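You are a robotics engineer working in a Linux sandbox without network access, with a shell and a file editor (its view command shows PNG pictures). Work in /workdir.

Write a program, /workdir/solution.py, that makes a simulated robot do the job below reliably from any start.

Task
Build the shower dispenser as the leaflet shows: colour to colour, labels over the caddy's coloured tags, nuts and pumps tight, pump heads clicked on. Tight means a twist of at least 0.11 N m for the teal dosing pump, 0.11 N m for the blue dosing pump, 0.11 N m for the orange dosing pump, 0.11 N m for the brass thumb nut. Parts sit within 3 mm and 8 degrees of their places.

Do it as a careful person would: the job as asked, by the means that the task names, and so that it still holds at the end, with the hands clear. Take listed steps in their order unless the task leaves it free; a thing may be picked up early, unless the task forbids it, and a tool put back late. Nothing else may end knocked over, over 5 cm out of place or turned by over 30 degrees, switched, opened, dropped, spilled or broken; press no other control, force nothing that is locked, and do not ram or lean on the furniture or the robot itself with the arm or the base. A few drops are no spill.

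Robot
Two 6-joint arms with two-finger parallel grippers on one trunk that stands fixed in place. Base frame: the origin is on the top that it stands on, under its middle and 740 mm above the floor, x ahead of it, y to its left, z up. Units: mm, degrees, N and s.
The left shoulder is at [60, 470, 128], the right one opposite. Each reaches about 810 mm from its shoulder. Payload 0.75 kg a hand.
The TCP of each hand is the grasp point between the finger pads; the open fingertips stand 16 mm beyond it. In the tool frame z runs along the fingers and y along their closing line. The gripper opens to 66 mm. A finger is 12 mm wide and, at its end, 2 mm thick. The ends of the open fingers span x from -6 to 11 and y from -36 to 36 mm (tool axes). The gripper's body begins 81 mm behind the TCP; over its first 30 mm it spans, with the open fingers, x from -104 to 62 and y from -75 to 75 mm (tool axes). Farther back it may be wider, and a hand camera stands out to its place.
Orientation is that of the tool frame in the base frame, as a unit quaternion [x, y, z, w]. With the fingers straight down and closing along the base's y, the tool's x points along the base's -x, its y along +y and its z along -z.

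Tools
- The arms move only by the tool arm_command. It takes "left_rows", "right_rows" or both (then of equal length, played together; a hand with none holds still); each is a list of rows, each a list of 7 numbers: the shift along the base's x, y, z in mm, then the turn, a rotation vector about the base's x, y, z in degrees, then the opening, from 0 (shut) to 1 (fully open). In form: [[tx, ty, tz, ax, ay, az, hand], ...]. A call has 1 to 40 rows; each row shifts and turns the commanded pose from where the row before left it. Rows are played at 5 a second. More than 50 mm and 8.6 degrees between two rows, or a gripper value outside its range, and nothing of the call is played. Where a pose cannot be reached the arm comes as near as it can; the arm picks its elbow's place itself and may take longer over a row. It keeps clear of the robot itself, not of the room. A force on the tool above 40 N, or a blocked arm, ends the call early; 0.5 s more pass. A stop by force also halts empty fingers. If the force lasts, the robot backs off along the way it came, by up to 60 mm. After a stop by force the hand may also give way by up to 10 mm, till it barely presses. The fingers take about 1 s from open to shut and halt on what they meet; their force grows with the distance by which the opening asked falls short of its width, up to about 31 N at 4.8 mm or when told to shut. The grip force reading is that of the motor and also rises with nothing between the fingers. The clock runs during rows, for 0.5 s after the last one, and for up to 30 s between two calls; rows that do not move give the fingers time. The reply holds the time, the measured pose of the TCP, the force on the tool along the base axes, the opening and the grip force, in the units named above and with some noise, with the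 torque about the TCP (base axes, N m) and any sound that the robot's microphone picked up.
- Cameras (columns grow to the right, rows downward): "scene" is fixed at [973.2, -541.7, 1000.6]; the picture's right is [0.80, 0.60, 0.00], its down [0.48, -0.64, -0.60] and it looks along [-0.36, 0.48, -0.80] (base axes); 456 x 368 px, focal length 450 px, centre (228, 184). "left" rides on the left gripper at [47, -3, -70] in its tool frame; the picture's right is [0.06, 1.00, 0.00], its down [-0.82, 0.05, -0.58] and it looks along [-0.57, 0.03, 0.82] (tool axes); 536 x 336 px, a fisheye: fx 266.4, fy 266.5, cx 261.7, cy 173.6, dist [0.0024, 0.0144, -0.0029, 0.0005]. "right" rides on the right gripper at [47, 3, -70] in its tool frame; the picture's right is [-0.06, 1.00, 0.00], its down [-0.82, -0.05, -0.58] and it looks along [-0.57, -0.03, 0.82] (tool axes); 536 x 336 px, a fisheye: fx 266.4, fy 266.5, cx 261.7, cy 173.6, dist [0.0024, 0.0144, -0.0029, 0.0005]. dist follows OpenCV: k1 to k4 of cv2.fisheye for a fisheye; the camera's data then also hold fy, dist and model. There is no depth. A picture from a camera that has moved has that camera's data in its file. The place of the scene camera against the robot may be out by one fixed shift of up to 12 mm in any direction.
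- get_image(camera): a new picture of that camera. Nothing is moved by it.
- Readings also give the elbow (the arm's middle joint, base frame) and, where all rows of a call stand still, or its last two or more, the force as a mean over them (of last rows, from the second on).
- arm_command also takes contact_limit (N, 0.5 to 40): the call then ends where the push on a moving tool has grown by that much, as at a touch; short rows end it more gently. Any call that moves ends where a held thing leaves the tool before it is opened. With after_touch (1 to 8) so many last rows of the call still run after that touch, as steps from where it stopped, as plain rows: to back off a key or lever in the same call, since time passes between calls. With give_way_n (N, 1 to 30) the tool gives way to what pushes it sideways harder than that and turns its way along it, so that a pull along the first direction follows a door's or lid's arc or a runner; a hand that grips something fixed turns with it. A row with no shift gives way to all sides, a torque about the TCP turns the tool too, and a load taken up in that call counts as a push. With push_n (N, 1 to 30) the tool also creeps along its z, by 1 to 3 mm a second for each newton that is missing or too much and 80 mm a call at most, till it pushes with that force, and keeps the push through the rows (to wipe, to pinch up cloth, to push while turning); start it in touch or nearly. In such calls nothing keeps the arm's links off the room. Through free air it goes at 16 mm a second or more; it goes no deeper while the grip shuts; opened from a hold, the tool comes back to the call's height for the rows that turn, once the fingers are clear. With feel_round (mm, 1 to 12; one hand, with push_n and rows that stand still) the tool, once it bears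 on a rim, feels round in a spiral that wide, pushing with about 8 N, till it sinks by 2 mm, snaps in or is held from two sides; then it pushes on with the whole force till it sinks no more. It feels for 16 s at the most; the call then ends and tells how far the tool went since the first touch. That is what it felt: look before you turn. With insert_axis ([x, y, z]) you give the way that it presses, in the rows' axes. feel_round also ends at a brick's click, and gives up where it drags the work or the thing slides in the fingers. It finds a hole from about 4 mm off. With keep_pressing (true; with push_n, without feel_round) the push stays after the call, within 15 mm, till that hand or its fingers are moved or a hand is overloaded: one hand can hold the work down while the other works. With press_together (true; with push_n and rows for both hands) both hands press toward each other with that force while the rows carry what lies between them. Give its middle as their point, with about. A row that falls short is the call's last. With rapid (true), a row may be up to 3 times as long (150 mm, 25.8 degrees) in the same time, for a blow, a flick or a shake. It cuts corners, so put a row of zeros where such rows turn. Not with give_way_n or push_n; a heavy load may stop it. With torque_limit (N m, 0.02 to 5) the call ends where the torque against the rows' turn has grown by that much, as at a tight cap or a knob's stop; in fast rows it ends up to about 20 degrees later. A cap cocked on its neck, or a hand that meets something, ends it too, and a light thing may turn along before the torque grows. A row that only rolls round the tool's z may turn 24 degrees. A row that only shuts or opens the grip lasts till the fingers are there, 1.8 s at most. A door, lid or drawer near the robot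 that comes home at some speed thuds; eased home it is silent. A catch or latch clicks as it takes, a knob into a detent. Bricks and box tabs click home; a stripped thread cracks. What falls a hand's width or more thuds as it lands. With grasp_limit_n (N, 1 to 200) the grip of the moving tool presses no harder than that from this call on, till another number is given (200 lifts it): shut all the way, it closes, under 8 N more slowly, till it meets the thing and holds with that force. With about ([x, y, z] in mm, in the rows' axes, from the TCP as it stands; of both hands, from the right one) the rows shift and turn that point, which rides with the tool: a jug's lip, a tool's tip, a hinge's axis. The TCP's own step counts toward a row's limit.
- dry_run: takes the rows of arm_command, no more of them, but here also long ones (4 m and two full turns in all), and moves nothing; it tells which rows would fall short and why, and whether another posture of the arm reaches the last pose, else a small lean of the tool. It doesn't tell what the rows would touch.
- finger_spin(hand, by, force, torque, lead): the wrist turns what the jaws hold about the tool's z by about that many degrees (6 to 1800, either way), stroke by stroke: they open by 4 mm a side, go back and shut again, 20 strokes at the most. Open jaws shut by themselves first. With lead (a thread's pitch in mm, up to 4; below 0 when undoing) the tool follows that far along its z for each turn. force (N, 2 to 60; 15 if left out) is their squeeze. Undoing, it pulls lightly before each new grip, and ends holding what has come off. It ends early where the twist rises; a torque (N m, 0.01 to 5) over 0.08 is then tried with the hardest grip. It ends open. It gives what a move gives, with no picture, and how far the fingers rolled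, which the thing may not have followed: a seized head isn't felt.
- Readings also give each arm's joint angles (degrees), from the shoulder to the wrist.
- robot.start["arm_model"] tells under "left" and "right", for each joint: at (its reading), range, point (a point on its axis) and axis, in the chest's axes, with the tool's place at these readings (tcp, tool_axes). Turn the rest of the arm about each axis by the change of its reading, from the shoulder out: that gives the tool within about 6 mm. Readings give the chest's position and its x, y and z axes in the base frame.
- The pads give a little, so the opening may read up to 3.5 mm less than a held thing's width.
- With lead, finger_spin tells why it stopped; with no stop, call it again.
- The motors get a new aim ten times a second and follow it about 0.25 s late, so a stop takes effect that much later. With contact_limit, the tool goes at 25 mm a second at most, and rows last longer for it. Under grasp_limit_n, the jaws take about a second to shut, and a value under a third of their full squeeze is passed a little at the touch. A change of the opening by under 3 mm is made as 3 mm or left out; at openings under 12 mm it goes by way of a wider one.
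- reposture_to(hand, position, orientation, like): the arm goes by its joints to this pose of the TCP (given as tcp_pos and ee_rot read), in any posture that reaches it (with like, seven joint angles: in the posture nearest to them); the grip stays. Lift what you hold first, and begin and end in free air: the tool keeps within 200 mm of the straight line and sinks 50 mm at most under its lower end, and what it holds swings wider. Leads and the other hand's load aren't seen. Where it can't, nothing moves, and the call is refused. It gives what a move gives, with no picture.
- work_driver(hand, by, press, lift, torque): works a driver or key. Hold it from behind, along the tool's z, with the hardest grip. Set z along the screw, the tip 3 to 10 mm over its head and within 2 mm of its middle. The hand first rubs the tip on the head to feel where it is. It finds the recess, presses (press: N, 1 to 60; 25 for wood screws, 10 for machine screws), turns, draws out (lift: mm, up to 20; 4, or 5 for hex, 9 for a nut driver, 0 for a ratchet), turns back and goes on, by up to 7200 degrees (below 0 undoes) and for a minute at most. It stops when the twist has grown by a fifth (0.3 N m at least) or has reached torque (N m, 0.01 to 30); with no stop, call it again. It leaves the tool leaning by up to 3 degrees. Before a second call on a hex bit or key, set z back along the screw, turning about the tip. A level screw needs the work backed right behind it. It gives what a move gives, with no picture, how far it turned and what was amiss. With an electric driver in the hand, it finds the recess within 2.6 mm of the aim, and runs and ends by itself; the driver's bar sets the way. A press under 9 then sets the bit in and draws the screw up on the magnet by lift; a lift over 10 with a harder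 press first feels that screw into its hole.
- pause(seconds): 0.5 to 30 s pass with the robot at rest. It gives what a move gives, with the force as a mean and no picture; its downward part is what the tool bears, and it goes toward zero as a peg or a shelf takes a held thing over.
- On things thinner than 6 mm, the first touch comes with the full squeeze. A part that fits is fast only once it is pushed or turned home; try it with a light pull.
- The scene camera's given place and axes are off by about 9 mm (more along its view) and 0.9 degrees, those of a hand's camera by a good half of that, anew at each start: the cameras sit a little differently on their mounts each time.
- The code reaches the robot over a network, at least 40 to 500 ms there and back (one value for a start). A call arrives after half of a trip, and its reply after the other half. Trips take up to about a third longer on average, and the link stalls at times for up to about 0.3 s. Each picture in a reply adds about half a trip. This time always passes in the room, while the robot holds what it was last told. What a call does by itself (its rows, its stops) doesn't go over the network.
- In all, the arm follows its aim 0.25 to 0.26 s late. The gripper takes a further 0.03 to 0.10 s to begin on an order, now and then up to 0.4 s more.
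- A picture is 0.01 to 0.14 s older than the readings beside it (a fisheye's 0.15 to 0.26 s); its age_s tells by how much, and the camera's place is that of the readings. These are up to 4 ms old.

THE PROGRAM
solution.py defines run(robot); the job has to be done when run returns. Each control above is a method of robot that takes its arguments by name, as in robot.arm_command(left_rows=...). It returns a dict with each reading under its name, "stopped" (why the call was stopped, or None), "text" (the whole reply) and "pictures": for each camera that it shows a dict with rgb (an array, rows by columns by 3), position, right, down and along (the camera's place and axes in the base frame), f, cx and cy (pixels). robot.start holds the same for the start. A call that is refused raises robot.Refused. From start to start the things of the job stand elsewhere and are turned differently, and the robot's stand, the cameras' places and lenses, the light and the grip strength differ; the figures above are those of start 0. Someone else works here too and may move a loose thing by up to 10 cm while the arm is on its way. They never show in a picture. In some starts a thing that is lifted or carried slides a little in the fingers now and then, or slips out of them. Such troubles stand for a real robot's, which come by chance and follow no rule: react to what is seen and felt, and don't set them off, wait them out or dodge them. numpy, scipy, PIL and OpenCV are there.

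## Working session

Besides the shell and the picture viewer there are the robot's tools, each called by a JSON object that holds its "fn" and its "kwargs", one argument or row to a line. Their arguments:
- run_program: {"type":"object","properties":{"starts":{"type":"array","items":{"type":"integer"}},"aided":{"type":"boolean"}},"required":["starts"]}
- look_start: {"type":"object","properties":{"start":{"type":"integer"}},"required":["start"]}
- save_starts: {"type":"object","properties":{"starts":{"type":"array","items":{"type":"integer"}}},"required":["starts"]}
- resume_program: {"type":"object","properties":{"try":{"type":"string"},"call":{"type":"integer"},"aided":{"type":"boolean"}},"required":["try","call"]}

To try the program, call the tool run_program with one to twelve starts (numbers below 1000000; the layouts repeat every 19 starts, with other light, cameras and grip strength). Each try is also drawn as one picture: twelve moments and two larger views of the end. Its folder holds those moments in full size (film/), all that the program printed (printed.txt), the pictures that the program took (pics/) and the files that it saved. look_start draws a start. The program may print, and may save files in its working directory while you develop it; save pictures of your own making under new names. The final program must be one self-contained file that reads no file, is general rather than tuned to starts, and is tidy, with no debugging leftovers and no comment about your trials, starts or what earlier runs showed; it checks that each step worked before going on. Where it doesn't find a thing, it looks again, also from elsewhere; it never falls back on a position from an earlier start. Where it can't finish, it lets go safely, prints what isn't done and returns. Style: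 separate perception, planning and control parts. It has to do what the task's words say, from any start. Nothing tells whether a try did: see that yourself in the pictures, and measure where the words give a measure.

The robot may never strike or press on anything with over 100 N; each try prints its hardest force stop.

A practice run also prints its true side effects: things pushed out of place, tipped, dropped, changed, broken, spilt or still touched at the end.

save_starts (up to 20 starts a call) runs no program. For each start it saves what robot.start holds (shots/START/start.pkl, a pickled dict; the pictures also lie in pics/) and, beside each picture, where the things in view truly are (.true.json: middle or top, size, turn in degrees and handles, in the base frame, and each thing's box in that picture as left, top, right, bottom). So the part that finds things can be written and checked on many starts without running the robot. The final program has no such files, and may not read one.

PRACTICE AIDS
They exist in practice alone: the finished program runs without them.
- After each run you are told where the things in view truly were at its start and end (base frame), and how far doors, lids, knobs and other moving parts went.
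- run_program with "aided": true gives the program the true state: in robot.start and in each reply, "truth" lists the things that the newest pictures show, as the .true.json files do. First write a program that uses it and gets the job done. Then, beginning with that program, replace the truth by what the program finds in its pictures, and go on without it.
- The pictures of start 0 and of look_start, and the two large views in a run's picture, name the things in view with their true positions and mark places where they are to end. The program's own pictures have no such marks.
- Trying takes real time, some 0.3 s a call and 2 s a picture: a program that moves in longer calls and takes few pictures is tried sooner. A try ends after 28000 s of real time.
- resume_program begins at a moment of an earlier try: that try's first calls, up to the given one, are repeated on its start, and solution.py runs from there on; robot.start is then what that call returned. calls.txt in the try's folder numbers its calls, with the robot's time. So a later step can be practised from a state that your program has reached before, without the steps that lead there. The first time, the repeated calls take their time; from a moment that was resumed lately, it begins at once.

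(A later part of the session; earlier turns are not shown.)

```bash
cd /workdir/dev && sed -n 1,420p job.py
```

```text
from control import *
# ======================================================================================
# The job: getting about and finding things
# ======================================================================================

CADDY_LOOKS = ((20, 0, 0), (30, 22, 75), (25, -22, -75), (45, 0, -150), (30, 8, 140))
AREA_LOOKS = {"left": (((640, 170), (15, 0, 100)), ((430, 190), (0, 0, 30)), ((400, 430), (5, 0, -130)),
                       ((470, 330), (20, 10, 150)), ((620, 440), (10, 0, 0)), ((580, 300), (5, -10, -60))),
              "right": (((560, -290), (15, 15, 90)), ((470, -300), (5, -20, -60)), ((510, -410), (0, 0, 0)))}
# Where the search for a large thing begins, and how far round that it goes.
FIRST_SEARCH = {CADDY: ([(470, 0)], 160), LEAFLET: ([(190, -80), (190, 80)], 100), PARTS_TRAY: ([(510, 320)], 130),
                BOTTLE_TRAY: ([(510, -320)], 130), BAR: ([(510, -400)], 110)}
WIDE_SEARCH = ([(x, y) for x in (380, 580) for y in range(-500, 501, 200)], 120)
PARKED = np.array([0.0, -24.0, 98.0, 0.0, 88.0, 0.0])
SAFE_HEIGHT, UNKNOWN_HEIGHT = 330.0, 135.0


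def sits_at(part, local, seat):
    """Whether a part is on its seat, with that pose in the caddy's frame. A head may be anywhere on its way down its
    stem, and is righted as it is pressed home."""
    height, tilt = (9, 12) if part.kind is HEAD else (5, 6)
    return length((local[:3, 3] - seat) / (5, 5, height)) < 1 and angle_between(local[:3, 2], Z) < tilt


class Scout:
    """Takes the hands' cameras to where they are needed."""

    def __init__(self, robot):
        self.robot, self.world = robot, World()
        self.arms = [Arm(robot, side) for side in SIDES]
        self.eyes = Eyes(robot, self.world, self.arms)
        self.views, self.sweeps = [], 0

    def park(self, *arms, table=0.0):
        for arm in arms:
            if np.abs(arm.q - PARKED).max() > 5:
                arm.follow(route(arm, Room(self.world.placed(arm.load), table), PARKED))
                self.carried(arm)

    def carried(self, arm):
        arm.strain = np.zeros(6)
        if arm.load:
            arm.load.T = arm.tool() @ arm.grip

    def travel(self, arm, goal, table=0.0):
        """Takes an arm to these joint angles, once the other one is out of the way."""
        if goal is None:
            raise Setback(f"the {arm.side} arm cannot reach that far")
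        self.park(*[other for other in self.arms if other is not arm], table=table)
        arm.follow(route(arm, Room(self.world.placed(arm.load), table), goal))
        self.carried(arm)
        miss = step_between(arm.tool(), arm.model.tool(goal))
        if length(miss[:3]) > 20 or length(miss[3:]) > 5:
            raise Setback(f"the {arm.side} arm did not arrive")

    def look(self, arm, target, distance, posture):
        """A picture, if it can be had, from high enough to clear whatever has not been seen yet."""
        goal = viewpoint(arm, Room(self.world.placed(), UNKNOWN_HEIGHT), np.asarray(target, float), distance, *posture)
        if goal is None or arm.load:
            return []
        arm.opening = FULL_OPENING
        self.travel(arm, goal, UNKNOWN_HEIGHT)
        return [self.eyes.take(arm)]

    def look_from(self, subject, target, direction, distance=200, arms=None):
        stand = vantage([arm for arm in arms or self.arms if not arm.load], self.world, subject, target, direction, distance)
        if stand is None:
            return []
        if stand[0].tool()[2, 3] > SAFE_HEIGHT - 50:
            stand[0].opening = FULL_OPENING
        self.travel(*stand)
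        return [self.eyes.take(stand[0])]

    def rise_and_park(self):
        """Takes both hands aside, high over everything, before anything has been seen."""
        for arm in self.arms:
            raised = arm.q.copy()
            while fk(arm.side, raised)[2, 3] < SAFE_HEIGHT:
                raised[1] -= 1
            arm.follow([raised, PARKED])

    def search(self, things, views, wide=False):
        """Finds things in pictures: the large ones by their outlines, the others by their colours."""
        for thing in (thing for thing in things if thing.kind in FIRST_SEARCH and thing.kind is not BAR):
            self.eyes.find([thing], views, *(WIDE_SEARCH if wide else FIRST_SEARCH[thing.kind]))
        self.eyes.find([thing for thing in things if thing.kind is BOTTLE], views)
        if self.world.bar in things:
            self.eyes.find([self.world.bar], views, *(WIDE_SEARCH if wide else FIRST_SEARCH[BAR]))
        self.eyes.find([thing for thing in things if thing.kind in (PUMP, HEAD, NUT)], views)

    def survey(self):
        """Looks over the whole table, calibrates arms and cameras on what it sees, and finds everything."""
        world, eyes = self.world, self.eyes
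        self.rise_and_park()
        views = [eyes.take()]
        self.search([world.caddy], views)
        if world.caddy.T is None:
            self.search([world.caddy], views + self.look_everywhere(), wide=True)
        if world.caddy.T is None:
            raise Setback("the caddy cannot be found")
        for arm in self.arms:
            for posture in CADDY_LOOKS:
                views += self.look(arm, world.caddy.heart(), 240, posture)
            for place, posture in AREA_LOOKS[arm.side]:
                views += self.look(arm, (*place, 20), 300, posture)
        eyes.learn_fingers(views)
        if not eyes.learn_arms(views):
            raise Setback("the caddy does not show well enough to calibrate the arms on it")
        rest = [world.leaflet] + world.trays + world.parts
        self.search(rest, views)
        note("surveyed", [(t.name, round(t.proof, 2)) for t in [world.caddy] + rest if t.proof < 0.4])  #D
        if any(thing.T is None for thing in rest):
            views += self.look_everywhere()
            self.search([thing for thing in rest if thing.T is None], views, wide=True)
        eyes.learn_from_parts(views)
        self.views = views

    def look_round(self, point):
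        """Pictures of the table round a point, by the fixed camera and the nearest free hand."""
        self.park(*self.arms)
        arm = min(self.arms, key=lambda arm: length(point - SHOULDER[arm.side]) + 1000 * bool(arm.load))
        views = [self.eyes.take()]
        for posture in ((5, 0, 0), (25, 20, 80), (15, -20, -80)):
            views += self.look(arm, (point[0], point[1], 20), 300, posture)
        return views

    def look_everywhere(self):
        """Pictures of the whole table, each time from other sides."""
        self.park(*self.arms)
        self.sweeps += 1
        return [view for arm in self.arms for place, (outward, sideways, roll) in AREA_LOOKS[arm.side] + (((450, 0), (20, 0, 0)),)
                for view in self.look(arm, (*place, 20), 300, (outward, sideways, wrap(roll + 110 * self.sweeps, 300)))]

    def relocate(self, part):
        """Looks for a part that is not where it was: first round that place, then all over the table."""
        last = None if part.T is None else part.heart()
        part.T, part.seat, part.label_read, views = None, None, False, []
        for wide in (False, True)[last is None:]:
            views += self.look_everywhere() if wide else self.look_round(last)
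            self.eyes.check_caddy(views)
            if part.kind is BAR and not wide:
                self.eyes.find([part], views, [last], 120)
            else:
                self.search([part], views, wide)
            note("relocate", part.name, wide, part.proof, part.T is not None and part.heart(), part.T is not None and part.T[:3, 2], tru(self, part))  #D
            if part.proof > (0.25 if wide else 0.36):
                self.views = views
                return
        part.T = None
        raise Setback(f"the {part.name} cannot be found")

    def follow_caddy(self, views):
        """Finds the caddy in these pictures or, failing that, in new ones."""
        if not self.eyes.check_caddy(views, (8, 30)):
            note("caddy lost", self.eyes.proof)  #D
            self.find_caddy()

    def find_caddy(self):
        if not self.eyes.check_caddy(self.look_round(self.world.caddy.heart()), (8, 50, 120)):
            raise Setback("the caddy cannot be found")

    def read_label(self, bottle):
        if bottle.T is None:
            self.relocate(bottle)
        for k in range(6):
            doubtful = self.eyes.read_label(bottle, self.views)
            if not doubtful:
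                bottle.label_read = True
                return
            T = doubtful[k % len(doubtful)]
            self.views += self.look_from(bottle, apply(T, LABEL), unit(0.7 * Z - T[:3, 1]))
        raise Setback(f"the label of the {bottle.name} cannot be made out", bottle)

    def read_tags(self):
        caddy, views = self.world.caddy, []
        for turn in (35, -35, 215, 145, 0, 180):
            front = np.sign(caddy.T[0, 1]) * rz(turn) @ caddy.T[:3, 1]
            tag = apply(caddy.T, TAG * (1, -np.sign(front @ caddy.T[:3, 1]), 1))
            views += self.look_from(caddy, tag, unit(front + 0.8 * Z), 220)
            self.follow_caddy(views[-1:] or [self.eyes.take()])
            self.eyes.read_tags(views)
            if self.world.socket:
                note("tags", self.world.socket, len(views))  #D
                return
        raise Setback("the caddy's tags cannot be made out")

    def look_from_front(self, part, target, turn, arms=None):
        return self.look_from(part, target, unit(0.9 * Z - rz(turn) @ self.world.caddy.T[:3, 1]), 190, arms)

    def measure(self, part, seat, views):
        """The pose in the caddy's frame that these views show for a part near a seat; None if it is not there."""
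        self.eyes.anchor(views)
        part.T = self.world.caddy.T @ pose(p=seat)
        T = self.eyes.measure(part, views)
        note("measured", part.name, T is not None and untwist(inv(self.world.caddy.T) @ T), self.eyes.proof)  #D
        return None if T is None else inv(self.world.caddy.T) @ T

    def inspect(self, part, arm):
        """Makes sure that a part sits at its seat, as seen from where the arm is or, in doubt, from the sides."""
        world, seat, views = self.world, part.seat, []
        for turn in (None, 40, -40):
            new = [self.eyes.take(arm)] if turn is None else self.look_from_front(part, part.heart(), turn)
            views, part.seat = views + new, None
            caddy_shows = bool(new) and self.eyes.check_caddy(new, (8,) if turn is None else (8, 30))
            world.seat(part, seat)
            there = (caddy_shows or turn is None) and self.eyes.check_fitted(part, new)
            local = inv(world.caddy.T) @ part.T
            note("inspect", part.name, len(views), there, local[:3, 3], azimuth(local[:, 0]), self.eyes.proof, tru(self, part))  #D
            if there and sits_at(part, local, seat):
                break
        else:
            part.seat = None
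            local = self.measure(part, seat, views)
        if part.fast or local is not None and sits_at(part, local, seat):
            part.swivel = 0.0 if local is None else azimuth(local[:, 0])
            world.seat(part, seat)
        elif local is None:
            raise Setback(f"the {part.name} is not on the caddy", part)
        else:
            part.T = world.caddy.T @ local
            raise Setback(f"the {part.name} sits askew")

    def check_label(self, bottle):
        """Sees from the front that a bottle in the caddy does not show a plain face there."""
        views = self.look_from_front(bottle, apply(bottle.T, LABEL), 0)
        if views and self.eyes.check_caddy(views):
            evidence = self.eyes.label_evidence(bottle, bottle.T, views)
            note("label", evidence)  #D
            if evidence < -1:
                bottle.seat, bottle.label_read, self.views = None, False, views
                raise Setback(f"the label of the {bottle.name} is not over its tag")

    def gauge(self, part, target, turn):
        """The pose in the caddy's frame that two pictures from the front show for a fitted part; None if they do not."""
        seat, views = part.seat, [view for side in (1, -1) for view in self.look_from_front(part, target, side * turn)]
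        part.seat = None
        local = self.measure(part, seat, views) if views and self.eyes.check_caddy(views) else None
        self.world.seat(part, seat)
        return local

    def check_bar(self, bar):
        """Sees that neither end of the bar has stayed on top of its stud."""
        local = self.gauge(bar, bar.heart() - 30 * Z, 20)
        if local is not None and max(apply(local, x * X)[2] for x in STUDS) > BAR_SEAT + 9:
            bar.T, bar.seat = self.world.caddy.T @ local, None
            raise Setback(f"the {bar.name} is not down")


# ======================================================================================
# The job: handling things
# ======================================================================================

# How a part lay in the fingers when it was gripped, whether it stood upright then, and the fingers' width.
Taken = collections.namedtuple("Taken", "grip level width")
# An opening that a part has to pass on its way down. Heights count from where the part is let go: that of the mouth
# and, for each stage of going in, the one to aim for and the one that shows that the part has got there. The tips are
# the part's leading points; stir and swing help it in where it catches.
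Gate = collections.namedtuple("Gate", "mouth stages tips stir swing")
# How a part goes on: its heights on the caddy when let go and when home, the rise from which it is let down, and the gates.
Mount = collections.namedtuple("Mount", "loose home rise gates")
MOUNTS = {
    BOTTLE: Mount(SOCKET_FLOOR, SOCKET_FLOOR, 40, [Gate(19.3, ((10, 15.5), (-4, 4)), [0 * Z], 4.5, 2)]),
    BAR: Mount(BAR_SEAT, BAR_SEAT, 40, [Gate(20, ((9, 15.5), (-1, 9.5)), [x * X for x in SOCKETS[::2]], 4, 1.5)]),
    NUT: Mount(BAR_TOP + 6, BAR_TOP, 28, [Gate(6, ((-2.5, 3.0),), [0 * Z], 4.5, 0)]),
    PUMP: Mount(123, 117, 110, [Gate(93.2, ((58, 78),), [-TUBE_LENGTH * Z], 0, 0), Gate(7, ((-1.5, 3.5),), [0 * Z], 3.2, 0)]),
    HEAD: Mount(153, 147, 26, [Gate(2.4, (), [0 * Z], 2.5, 0)])}
PITCH = {NUT: 1.0, PUMP: 3.0}
# How far the hand may brush past other things to take a part; the next one counts only if there is no way at all.
LEEWAYS = (0, 1.5, 3, 4.5, 6, 8)
# The twist (N m) that a screw has to resist, and the most that the wrist's own friction adds to its reading.
TIGHT, WRIST_FRICTION = 0.13, 0.15
MOST_SWIVEL = 5.0


class Fitter(Scout):
    """Takes things, and puts them on the caddy."""

    def close_on(self, part, hold, least):
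        """Comes to a part, looks at it once more, and grips it. Returns its pose in the tool's frame."""
        arm, G = hold.arm, hold.grasp.G
        self.park(*[other for other in self.arms if other is not arm])
        arm.opening = hold.opening
        planned = part.T @ G
        self.travel(arm, arm.model.joints_for(backed(planned, STAND_OFF)))
        before = part.T  #D
        there = self.eyes.check(part, [self.eyes.take(arm)], least, 2.0 if part.kind is PUMP else 6.0)
        note("seen", part.name, arm.side, there, step_between(before, part.T), self.eyes.proof)  #D
        if not there:
            raise Setback(f"the {part.name} is not where it was", part)
        T = part.T @ G
        if length(step_between(planned, T)[3:]) > 90:
            raise Setback(f"the {part.name} lies the other way round")
        if max(reach_cost(arm, backed(T, back)) for back in (0, 30)) == NEVER:
            T = pose(planned[:3, :3], T[:3, 3])
        arm.line(backed(T, 30))
        arm.strain = np.zeros(6)
        arm.line(T, touch=25)
        miss = length(T[:3, 3] - arm.tool()[:3, 3])
        note("arrived", step_between(T, arm.tool()))  #D
        if miss > 7:
            raise Setback(f"something is in the way of the fingers at the {part.name}", part)
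        if miss > 3:
            arm.line(T, pace=8)
        across_it = T[:3, 1] * (T[:3, 1] @ (T[:3, 3] - arm.tool()[:3, 3]))
        arm.settle(pose(T[:3, :3], arm.tool()[:3, 3] + across_it), tolerance=1.0, rounds=0)
        # The closing fingers centre and align the part between them, and leave the rest of their miss as it is.
        grip = twist(untwist(inv(arm.tool()) @ part.T @ G) * (1, 0, 1, 0, 1, 0)) @ inv(G)
        arm.set_fingers(0)
        note("gripped", step_between(T, arm.tool()), arm.width, hold.grasp.width)  #D
        if not max(hold.grasp.width - (3.4 if part.kind is NUT else 5), 1) < arm.width < hold.grasp.width + 3:
            arm.set_fingers(hold.opening)
            raise Setback(f"the fingers missed the {part.name}", part)
        return grip

    def grasp(self, part, hold, least):
        arm, grip = hold.arm, self.close_on(part, hold, least)
        arm.load, arm.grip, arm.taken = part, grip, Taken(grip, upright(part.T) and part.kind is not BAR, arm.width)
        part.seat, part.turned = None, 0.0
        part.needs_regrasp = part.kind in (NUT, HEAD) and upright(part.T) and angle_between(hold.grasp.G[:3, 2], -Z) > 42

    def pick(self, part, hold):
        self.grasp(part, hold, 0.18 if part.setbacks else 0.35 if part.proof > 0.5 else 0.25)
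        T = hold.arm.tool()
        hold.arm.line(*[shifted(T, shift) for shift in hold.way_out])
        self.watch_load(hold.arm)

    def watch_load(self, arm, trust=1.0):
        """Sees how the load lies in the fingers now, and returns the picture."""
        part, view = arm.load, self.eyes.take(arm)
        if arm.width < 1:
            raise Setback(f"the {part.name} has slipped out of the fingers")
        before = arm.grip  #D
        seen = self.eyes.check_load(arm, view, trust)
        part.needs_regrasp |= not seen and abs(arm.width - arm.taken.width) > 2
        change = np.r_[apply(arm.grip, arm.load.kind.heart) - apply(before, arm.load.kind.heart), untwist(arm.grip @ inv(before))[3:]]  #D
        if not seen or np.abs(change).max() > 2: note("load", seen, change, self.eyes.proof, arm.width)  #D
        return view

    def release(self, arm):
        """Opens the fingers as far as there is room, and draws them back."""
        part, width = arm.load, arm.width + 1.5
        arm.relax()
        part.T, arm.load = arm.tool() @ arm.grip, None
        arm.set_fingers(access(arm, Room(self.world.placed(part)), arm.tool(), width)[1] or width + 9)
        self.withdraw(arm)

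    def withdraw(self, arm):
        """Draws the hand back along its fingers, as far as the arm can."""
        for back in (STAND_OFF, 40, 25, 12):
            if arm.model.joints_for(backed(arm.tool(), back)) is not None:
                arm.line(backed(arm.tool(), back))
                break
        arm.strain = np.zeros(6)

    def drag_caddy(self, place):
        world, caddy = self.world, self.world.caddy
        _, plan = plan_transfer(world, caddy, holds(self.arms, world, caddy, 0), [place], 0)
        if plan is None:
            raise Setback("there is no way to take hold of the caddy")
        arm = plan[0].arm
        self.grasp(caddy, plan[0], 0.3)
        for gain in (1.0, 0.45, 0.5, 0.6, 0.7):
            step = step_between(arm.tool() @ arm.grip, place) * (1, 1, 0, 0, 0, 1)
            note("drag", step)  #D
            if length(step) < 5:
                break
            arm.line(stepped(arm.tool() @ arm.grip, gain * step) @ inv(arm.grip), pace=8)
        self.release(arm)
        world.put_caddy(levelled(caddy.T))
        self.follow_caddy([self.eyes.take(arm)])
        note("caddy at", step_between(place, caddy.T), self.eyes.proof)  #D

    def put_down(self, arm):
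        """Sets what a hand holds down on a free part of the table: so that it rests or, failing that, as it hangs."""
        part = arm.load
        lowest = max(apply(arm.grip, part.shape.points)[:, 2].max(), FINGERTIP[2] + 2)
        hanging = Rest(ry(180) @ arm.grip[:3, :3], lowest + 1 - apply(arm.grip, part.kind.heart)[2], 360, 1)
        for rest in part.kind.rests + [hanging]:
            places = free_places(self.world, part, rest, [])
            plan = places and plan_transfer(self.world, part, self.choices(part), places, SET_DOWN_RISE)[1]
            if plan:
                return self.set_aside(part, *plan)
        raise Setback(f"there is no place to set the {part.name} down")

    def holder(self, part):
        return next((arm for arm in self.arms if arm.load is part), None)

    def lift_needed(self, part):
        """How far a part has to go straight up to come free of the caddy; None if it is not down on it."""
        mount, local = MOUNTS[part.kind], inv(self.world.caddy.T) @ part.T
        lift = mount.loose + mount.rise - local[2, 3]
        on_it = abs(local[0, 3]) < 130 and abs(local[1, 3]) < 15 and local[2, 2] > 0.9 and 10 < lift < mount.rise + 12
        return lift if on_it else None

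    def choices(self, part):
        """The ways to take a part or, if it is held, the one in which it is."""
        arm = self.holder(part)
        if arm:
            return [(0, Hold(arm, Grasp(inv(arm.grip), arm.width + 1.5), 0, []))]
        found = (holds(self.arms, self.world, part, self.lift_needed(part), leeway=leeway) for leeway in LEEWAYS)
        return next(filter(None, found), [])

    def set_aside(self, part, hold, place):
        arm = hold.arm
        if arm.load is None:
            self.pick(part, hold)
        self.travel(arm, arm.model.joints_for(shifted(place, SET_DOWN_RISE * Z) @ inv(arm.grip)))
        self.watch_load(arm)
        arm.line(shifted(place, -Z) @ inv(arm.grip), touch=15)
        note("set down", step_between(place, arm.tool() @ arm.grip))  #D
        self.release(arm)
        part.T = place
        if not self.eyes.check(part, [self.eyes.take(arm)]):
            raise Setback(f"the {part.name} did not stay where it was put", part)
        note("lies", step_between(place, part.T), self.eyes.proof)  #D

    def bring(self, part, seat, rise):
        """Takes a part to that height over its seat, by way of the table if it needs another grasp. Returns the
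        arm, and the part's place in the caddy's frame."""
        world = self.world
```

```bash
cd /workdir/dev && sed -n 420,860p job.py
```

```text
        world = self.world
        for _ in range(6):
            arm, choices, targets = self.holder(part), self.choices(part), alike(world.caddy.T @ pose(p=seat), part.kind.period)
            cost, plan = plan_transfer(world, part, choices, targets, rise)
            cost += 1000 if arm and part.needs_regrasp else 0
            staged, staging = NEVER, None
            if cost > (70 if arm else 35):
                staged, staging = plan_staging(self.arms, world, part, choices, targets, rise, [])
            note("plan", part.name, len(choices), cost, staged, plan and (plan[0].arm.side, plan[0].grasp.width, plan[0].grasp.G[:3, 2]), staging and (staging[0].arm.side, staging[0].grasp.width, staging[1][:2, 3]))  #D
            if staged + 12 < cost:
                self.set_aside(part, *staging)
            elif arm and cost >= 1000:
                self.put_down(arm)
            elif plan is None:
                break
            elif arm:
                self.travel(arm, arm.model.joints_for(shifted(plan[1], rise * Z) @ inv(arm.grip)))
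                return arm, inv(world.caddy.T) @ plan[1]
            else:
                self.pick(part, plan[0])
        raise Setback(f"there is no way to take the {part.name} to its place", None if self.holder(part) else part)

    def sight_caddy(self, arm, local, gate, attempt):
        """Goes to where the hand's camera sees the gate past the load, and finds the caddy from there."""
        world, view = self.world, self.watch_load(arm)
        over = shifted(world.caddy.T @ local, (gate.mouth + 16) * Z) @ inv(arm.grip)
        choices = collections.deque(lookouts(arm, world, view, over, apply(local, gate.tips) + gate.mouth * Z))
        choices.rotate(-attempt)
        views = []
        for stands in choices:
            for stand in stands:
                arm.line(stand)
                views.append(self.watch_load(arm))
            before = world.caddy.T  #D
            seen = self.eyes.check_caddy(views)
            note("lookout", stand[:3, 3] - over[:3, 3], seen, step_between(before, world.caddy.T), self.eyes.proof)  #D
            if seen:
                return
        if not arm.load.setbacks:
            raise Setback("the caddy does not show past the hand")

    def lower(self, arm, target, height):
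        """Takes the load straight down, or up, to that height over its place."""
        arm.shift((target[2, 3] + height - (arm.tool() @ arm.grip)[2, 3]) * Z, pace=6)

    def is_below(self, arm, target, tips, height):
        """Whether these points of the load have come down to that height over their places."""
        self.watch_load(arm, 1.35)
        off = apply(arm.load.T, tips) - apply(target, tips)
        note("below?", off[:, 2], height, off[:, :2], arm.force[2], tru(self, arm.load))  #D
        return off[:, 2].max() < height and np.abs(off[:, :2]).max() < max(9, 0.7 * arm.load.kind.bulk)

    def stir(self, arm, target, gate, depth):
        arm.relax()
        arm.stir(target @ inv(arm.grip), apply(arm.grip, np.mean(gate.tips, 0)), depth, gate.stir, gate.swing)

    def sinks(self, arm, target, gate, aim, passed):
        """Takes the load down by one stage, stirring it if it catches. Tells whether it has got there."""
        self.lower(arm, target, aim)
        if self.is_below(arm, target, gate.tips, passed):
            return True
        if gate.stir:
            self.stir(arm, target, gate, np.clip(arm.load.T[2, 3] - target[2, 3] - aim, 4, 11))
        return gate.stir and self.is_below(arm, target, gate.tips, passed)

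    def wedge(self, arm, target, gate, passed):
        """Stirs a head on its stem and, once it is down to that height, pushes it no harder than the fingers can hold
        it. Tells whether it got there."""
        self.lower(arm, target, -1)
        for wider in (0, 1):
            self.stir(arm, target, gate._replace(stir=gate.stir + wider), 5)
            note("stirred", step_between(target, arm.tool() @ arm.grip), tru(self, arm.load))  #D
            if (arm.tool() @ arm.grip)[2, 3] < target[2, 3] + passed:
                arm.push(12, 7, arm.grip[:3, 3])
                note("wedged", tru(self, arm.load))  #D
                return True
        return False

    def enter(self, arm, local, gate, threaded):
        """Takes the load down through a gate. Where it catches, it is lifted and aimed anew, a little to one side. A part
        that is threaded through an earlier gate cannot fall off, and may in the end be left to settle by itself."""
        part, span = arm.load, max(50, arm.load.shape.radius)
        for attempt in range(4):
            if not threaded:
                self.sight_caddy(arm, local, gate, attempt)
            target, point = self.world.caddy.T @ local, apply(arm.grip, np.mean(gate.tips, 0))
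            aside = 1.2 * rz(120 * attempt + 60 * part.setbacks) @ X * (attempt > 1)
            high, middle, low = (shifted(target, aside + (gate.mouth + up) * Z) @ inv(arm.grip) for up in (19, 12, 6))
            arm.line(*([] if arm.model.joints_for(high) is None else [high]), middle, pace=8)
            arm.settle(middle, point, 1.5, span)
            if gate.stir:
                self.lower(arm, target, gate.mouth + 6)
                arm.settle(low, point, span=span, rounds=0)
                note("settled", arm.tries, step_between(low @ arm.grip, arm.tool() @ arm.grip), tru(self, arm.load))  #D
            if part.kind is HEAD:
                through = self.wedge(arm, target, gate, 2 + attempt)
            else:
                through = all(self.sinks(arm, target, gate, *stage) for stage in gate.stages)
            if through or threaded and attempt == 2:
                return
            arm.relax()
            self.lower(arm, target, gate.mouth + 18)
            if threaded:
                self.eyes.check_caddy([self.watch_load(arm)])
        part.needs_regrasp = part.kind is not BAR
        raise Setback(f"the {part.name} does not go on")

    def put_on(self, part, x):
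        """Puts a part on the caddy, that far along it, and sees that it sits there."""
        mount = MOUNTS[part.kind]
        if part.kind is BOTTLE and not part.label_read:
            self.read_label(part)
        arm, local = self.bring(part, (x, 0, mount.loose), mount.rise)
        arm.heard = ""
        for gate in mount.gates:
            self.enter(arm, local, gate, gate is not mount.gates[0])
        self.release(arm)
        part.fast = part.kind is HEAD and "snap" in arm.heard
        self.world.seat(part, (x, 0, mount.home if part.fast else mount.loose))
        self.inspect(part, arm)

    def find_again(self, part, arm):
        """Finds a fitted part exactly, in the picture of the hand that is about to work on it."""
        views = [self.eyes.take(arm)]
        anchored = part.kind is HEAD and self.eyes.check_caddy(views, (8, 30))
        if not (self.eyes.check_fitted(part, views) or anchored):
            self.withdraw(arm)
            self.inspect(part, arm)
            raise Setback(f"the {part.name} does not show under the hand")

    def stroke(self, part, arm, angle, pace):
        """Takes a screw between the fingers from straight above and turns it; returns whether it resisted."""
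        arm.roll(-SIGN[arm.side] * arm.q[5] - np.sign(angle) * max(abs(angle) / 2, 60))
        before = part.T  #D
        self.find_again(part, arm)
        T = screwing_pose(part.T[:3, 3] + 21.5 * Z, azimuth(-arm.tool()[:3, 0])) @ pose(p=-X)
        dbg = ("z", part.T[2, 3], step_between(before, part.T)[:2], self.eyes.proof)  #D
        if length(step_between(arm.tool(), T)[:3]) > 5:
            arm.line(T, pace=8)
        arm.settle(T, tolerance=1.0)
        arm.set_fingers(0)
        if abs(arm.width - part.kind.grips[0].width + 1.5) > 3.5:
            raise Setback(f"the fingers missed the {part.name}")
        start = arm.q[5]
        resisted = "torque" in (arm.roll(angle, pace, torque_limit=TIGHT if angle > 0 else 1.0) or "")
        gone, mount = SIGN[arm.side] * (arm.q[5] - start), MOUNTS[part.kind]
        note("stroke", *dbg, arm.tries, gone, resisted, arm.twist, arm.width, arm.heard)  #D
        part.turned += gone
        sunk = part.seat[2] - max(mount.loose - PITCH[part.kind] * max(part.turned, 0) / 360, mount.home)
        part.T, part.seat = shifted(part.T, -sunk * Z), part.seat - sunk * Z
        return resisted

    def snug(self, part, arm):
        """The wrist springs back after a stop, so it is turned on by small steps till it has given a firm twist."""
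        most = 0.0
        for step in (5, 2, 2, 2, 2):
            arm.roll(step, 2.5)
            note("last", part.turned, arm.twist)  #D
            most = max(most, arm.twist)
            if most > TIGHT + WRIST_FRICTION:
                break
        print(f"The {part.name} is screwed down; the wrist read {most:.2f} N m.")

    def tighten(self, part):
        """Screws a part down, stroke by stroke, till it resists twice running with its whole thread run in."""
        mount, point, wide = MOUNTS[part.kind], part.T[:3, 3] + 21 * Z, part.kind.grips[0].width + 12
        thread = 360 * (mount.loose - mount.home) / PITCH[part.kind]
        arm = min(self.arms, key=lambda arm: screwing_cost(arm, point))
        T = screwing_pose(point, azimuth(point - SHOULDER[arm.side]))
        high = max(up for up in range(25, 56, 5) if up == 25 or reach_cost(arm, shifted(T, up * Z)) < 12)
        arm.opening, arm.heard = wide, ""
        self.travel(arm, arm.model.joints_for(shifted(T, high * Z)))
        self.eyes.check_caddy([self.eyes.take(arm)], (8, 30))
        stops, most = 0, part.turned + thread + 1100
        while stops < 2:
            if part.turned > most:
                raise Setback(f"the {part.name} does not get tight")
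            stops = stops + 1 if self.stroke(part, arm, *((40, 5) if stops else (300, 12))) else 0
            if stops == 2 and part.turned > thread - 270:
                self.snug(part, arm)
            arm.set_fingers(wide)
        part.fast = part.turned > thread - 270
        if not part.fast:
            self.stroke(part, arm, -min(part.turned + 90, 300), 8)
            arm.set_fingers(wide)
        arm.roll(-SIGN[arm.side] * arm.q[5])
        self.withdraw(arm)
        self.inspect(part, arm)
        if not part.fast:
            raise Setback(f"the {part.name} binds before it is down")

    def press_home(self, head):
        """Presses a head down with the fingertips till it is heard to snap, or else is seen to be home. It takes on
        their lean, so they stand straight."""
        def stance(arm, lean, up):
            top = apply(head.T, (18 + up) * Z)
            return pose(rz(azimuth(top - SHOULDER[arm.side])) @ ry(180 - lean), top) @ pose(p=-FINGERTIP)

        def best(arms, up, weight):
            return min(((weight * lean + reach_cost(arm, stance(arm, lean, up)), arm, lean)
                        for arm in arms for lean in (0, 1, 2, 3, 4, 6, 9, 13)), key=lambda option: option[0])[1:]

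        arm, lean = best(self.arms, 6, 12)
        arm.opening = 30
        self.travel(arm, arm.model.joints_for(stance(arm, best([arm], 25, 3)[1], 25)))
        self.find_again(head, arm)
        arm.opening, arm.heard = 6, ""
        arm.line(stance(arm, lean, 5), pace=5)
        arm.settle(stance(arm, lean, 5), FINGERTIP, tolerance=1.0)
        note("press", arm.side, lean, arm.width)  #D
        arm.shift(-11 * Z, pace=4)
        arm.push(36, 14, FINGERTIP)
        arm.relax()
        arm.line(stance(arm, best([arm], 25, 3)[1], 25), pace=8)
        arm.set_fingers(30)
        head.fast = "snap" in arm.heard
        if not head.fast:
            local = self.gauge(head, head.heart(), 40)
            head.fast = local is not None and local[2, 3] < MOUNTS[HEAD].home + 2
        head.seat[2] = MOUNTS[HEAD].home if head.fast else head.seat[2]
        self.inspect(head, arm)
        if not head.fast:
            raise Setback(f"the {head.name} does not click on")

    def aim_nozzle(self, head):
        """Swivels a head on its stem, so that its nozzle points to the front."""
        world, front = self.world, self.world.caddy.T @ pose(p=head.seat)
        head.T = front @ pose(rz(head.swivel))
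        _, plan = plan_transfer(world, head, holds(self.arms, world, head, 0), [front], 0)
        if plan is None:
            raise Setback(f"there is no way to take hold of the {head.name}")
        arm = plan[0].arm
        self.close_on(head, plan[0], 0.18)
        arm.line(turned(arm.tool(), step_between(head.T, front)[5], apply(inv(arm.tool()), head.heart())), pace=3)
        arm.relax()
        arm.set_fingers(plan[0].opening)
        self.withdraw(arm)
        self.inspect(head, arm)
        if abs(head.swivel) > MOST_SWIVEL:
            raise Setback(f"the nozzle of the {head.name} does not point to the front")


# ======================================================================================
# The job: the steps in their order
# ======================================================================================


class Job(Fitter):
    TRIES = 5

    def place_caddy(self):
        """Slides the caddy to where the hands can reach straight down to all its screws."""
        world = self.world
        places = caddy_places(self.arms, world)
        if not places:
            raise Setback("there is no place at which the caddy can be worked on")
        _, place, blocking = places[0]
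        hemmed = [part for part in hemmed_in(self.arms, world, place) if part not in blocking]
        note("caddy to", place[:2, 3], azimuth(place[:, 0]), [t.name for t in blocking], [t.name for t in hemmed], working_cost(self.arms, place))  #D
        for part in blocking + hemmed:
            if not self.clear_away(part, place) and part in blocking:
                raise Setback(f"the {part.name} cannot be moved out of the caddy's way")
        self.drag_caddy(place)
        if working_cost(self.arms, world.caddy.T) > working_cost(self.arms, place) + 20:
            raise Setback("the caddy did not come to its place")

    def clear_away(self, part, place):
        """Sets a part down where it is well clear of the caddy on its way to that place; tells whether it could."""
        world, mount = self.world, MOUNTS[part.kind]
        keep_out = world.built_at(place) + [(world.caddy.shape, stepped(world.caddy.T, step_between(world.caddy.T, place) / 2))]
        targets = alike(place @ pose(p=(self.station(part), 0, mount.loose)), part.kind.period)
        _, staging = plan_staging(self.arms, world, part, self.choices(part), targets, mount.rise, keep_out)
        note("clear", part.name, _, staging and (staging[0].arm.side, staging[0].grasp.width, staging[1][:2, 3]))  #D
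        if staging:
            self.set_aside(part, *staging)
        return bool(staging)

    def station(self, part):
        """How far along the caddy a part belongs."""
        if part.kind is NUT:
            return STUDS[self.world.nuts.index(part)]
        return self.world.socket.get(part.paint, 0.0)

    def fit(self, part):
        """Puts a part on and makes it fast, as far as that is still to do."""
        if part.kind is BOTTLE and working_cost(self.arms, self.world.caddy.T) > 100:
            self.empty_hands()
            self.place_caddy()
        if part.T is None:
            self.relocate(part)
        if part.seat is None:
            self.put_on(part, self.station(part))
        if part.kind is BOTTLE:
            self.check_label(part)
        elif part.kind is BAR:
            self.check_bar(part)
        elif not part.fast:
            (self.press_home if part.kind is HEAD else self.tighten)(part)
        if part.kind is HEAD and abs(part.swivel) > MOST_SWIVEL:
            self.aim_nozzle(part)
        part.done = True

    def free_hands(self):
        """Brings the hands clear after a setback. Returns the part that has slipped out of one, if any."""
        world, dropped = self.world, None
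        for arm in self.arms:
            arm.relax()
            if arm.load:
                arm.set_fingers(0)
            if arm.load is world.caddy or arm.load and arm.width < 1:
                dropped = arm.load
                self.release(arm)
            elif arm.load:
                arm.load.T = arm.tool() @ arm.grip
                if self.lift_needed(arm.load):
                    arm.shift(self.lift_needed(arm.load) * Z, pace=8)
            elif Room(world.placed()).hand_gap(arm.tool(), arm.width) < 20:
                arm.set_fingers(arm.opening or arm.width + 9)
                self.withdraw(arm)
        return dropped

    def recover(self, lost):
        """Finds out, after a setback, where the caddy and a part that was lost are now."""
        missing = self.free_hands() or lost
        if missing in self.world.parts and missing.seat is None:
            self.relocate(missing)
        elif self.world.caddy.T is not None:
            self.find_caddy()

    def attempt(self, action, *arguments):
        """Does something, and returns the setback that it meets, if any."""
        try:
            action(*arguments)
        except (Setback, self.robot.Refused, ValueError) as trouble:
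            print(f"Setback: {trouble}.")
            note("SETBACK", trouble)  #D
            return trouble if isinstance(trouble, Setback) else Setback(str(trouble))
        return None

    def work_on(self, thing, action):
        """Does a step for a thing, with hands that hold nothing else."""
        self.empty_hands(thing)
        action(thing)

    def empty_hands(self, keep=None):
        for arm in self.arms:
            if arm.load not in (None, keep):
                self.put_down(arm)

    def persist(self, action, things):
        """Does the same step for some things. One that meets a setback is tried again after the others."""
        waiting, failure = collections.deque(things), None
        for thing in things:
            thing.setbacks = 0
        while waiting:
            thing = waiting.popleft()
            trouble = self.attempt(self.work_on, thing, action)
            if trouble is None:
                checkpoint(self, thing.name)  #D
                continue
            for troubled in {thing, trouble.lost or thing}:
                troubled.setbacks += 1
            thing.needs_regrasp |= thing.setbacks == 2 and thing.kind is not BAR
            self.attempt(self.recover, trouble.lost)
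            if thing.setbacks >= self.TRIES:
                failure = trouble
            elif self.holder(thing) or thing.seat is not None:
                waiting.appendleft(thing)
            else:
                waiting.append(thing)
        if failure:
            raise failure

    def build(self):
        world = self.world
        if world.caddy.T is None:  #R
            self.persist(lambda _: self.survey(), [world.caddy])
        if not world.socket:  #R
            self.persist(self.read_label, world.bottles)
            self.persist(lambda _: self.place_caddy(), [world.caddy])
            self.persist(lambda _: self.read_tags(), [world.caddy])
        for parts in (world.bottles, [world.bar], world.nuts, world.pumps, world.heads):
            parts = [part for part in parts if not part.done]  #D
            self.persist(self.fit, parts)

    def finish(self):
        """Empties the hands and takes them aside, and prints what is not done."""
        self.attempt(self.free_hands)
        for arm in self.arms:
            if arm.load:
                self.attempt(self.put_down, arm)
            self.attempt(self.park, arm)
        left = [part.name for part in self.world.parts if not part.done]
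        print(f"Not done: {', '.join(left)}." if left else "The dispenser is built.")
```

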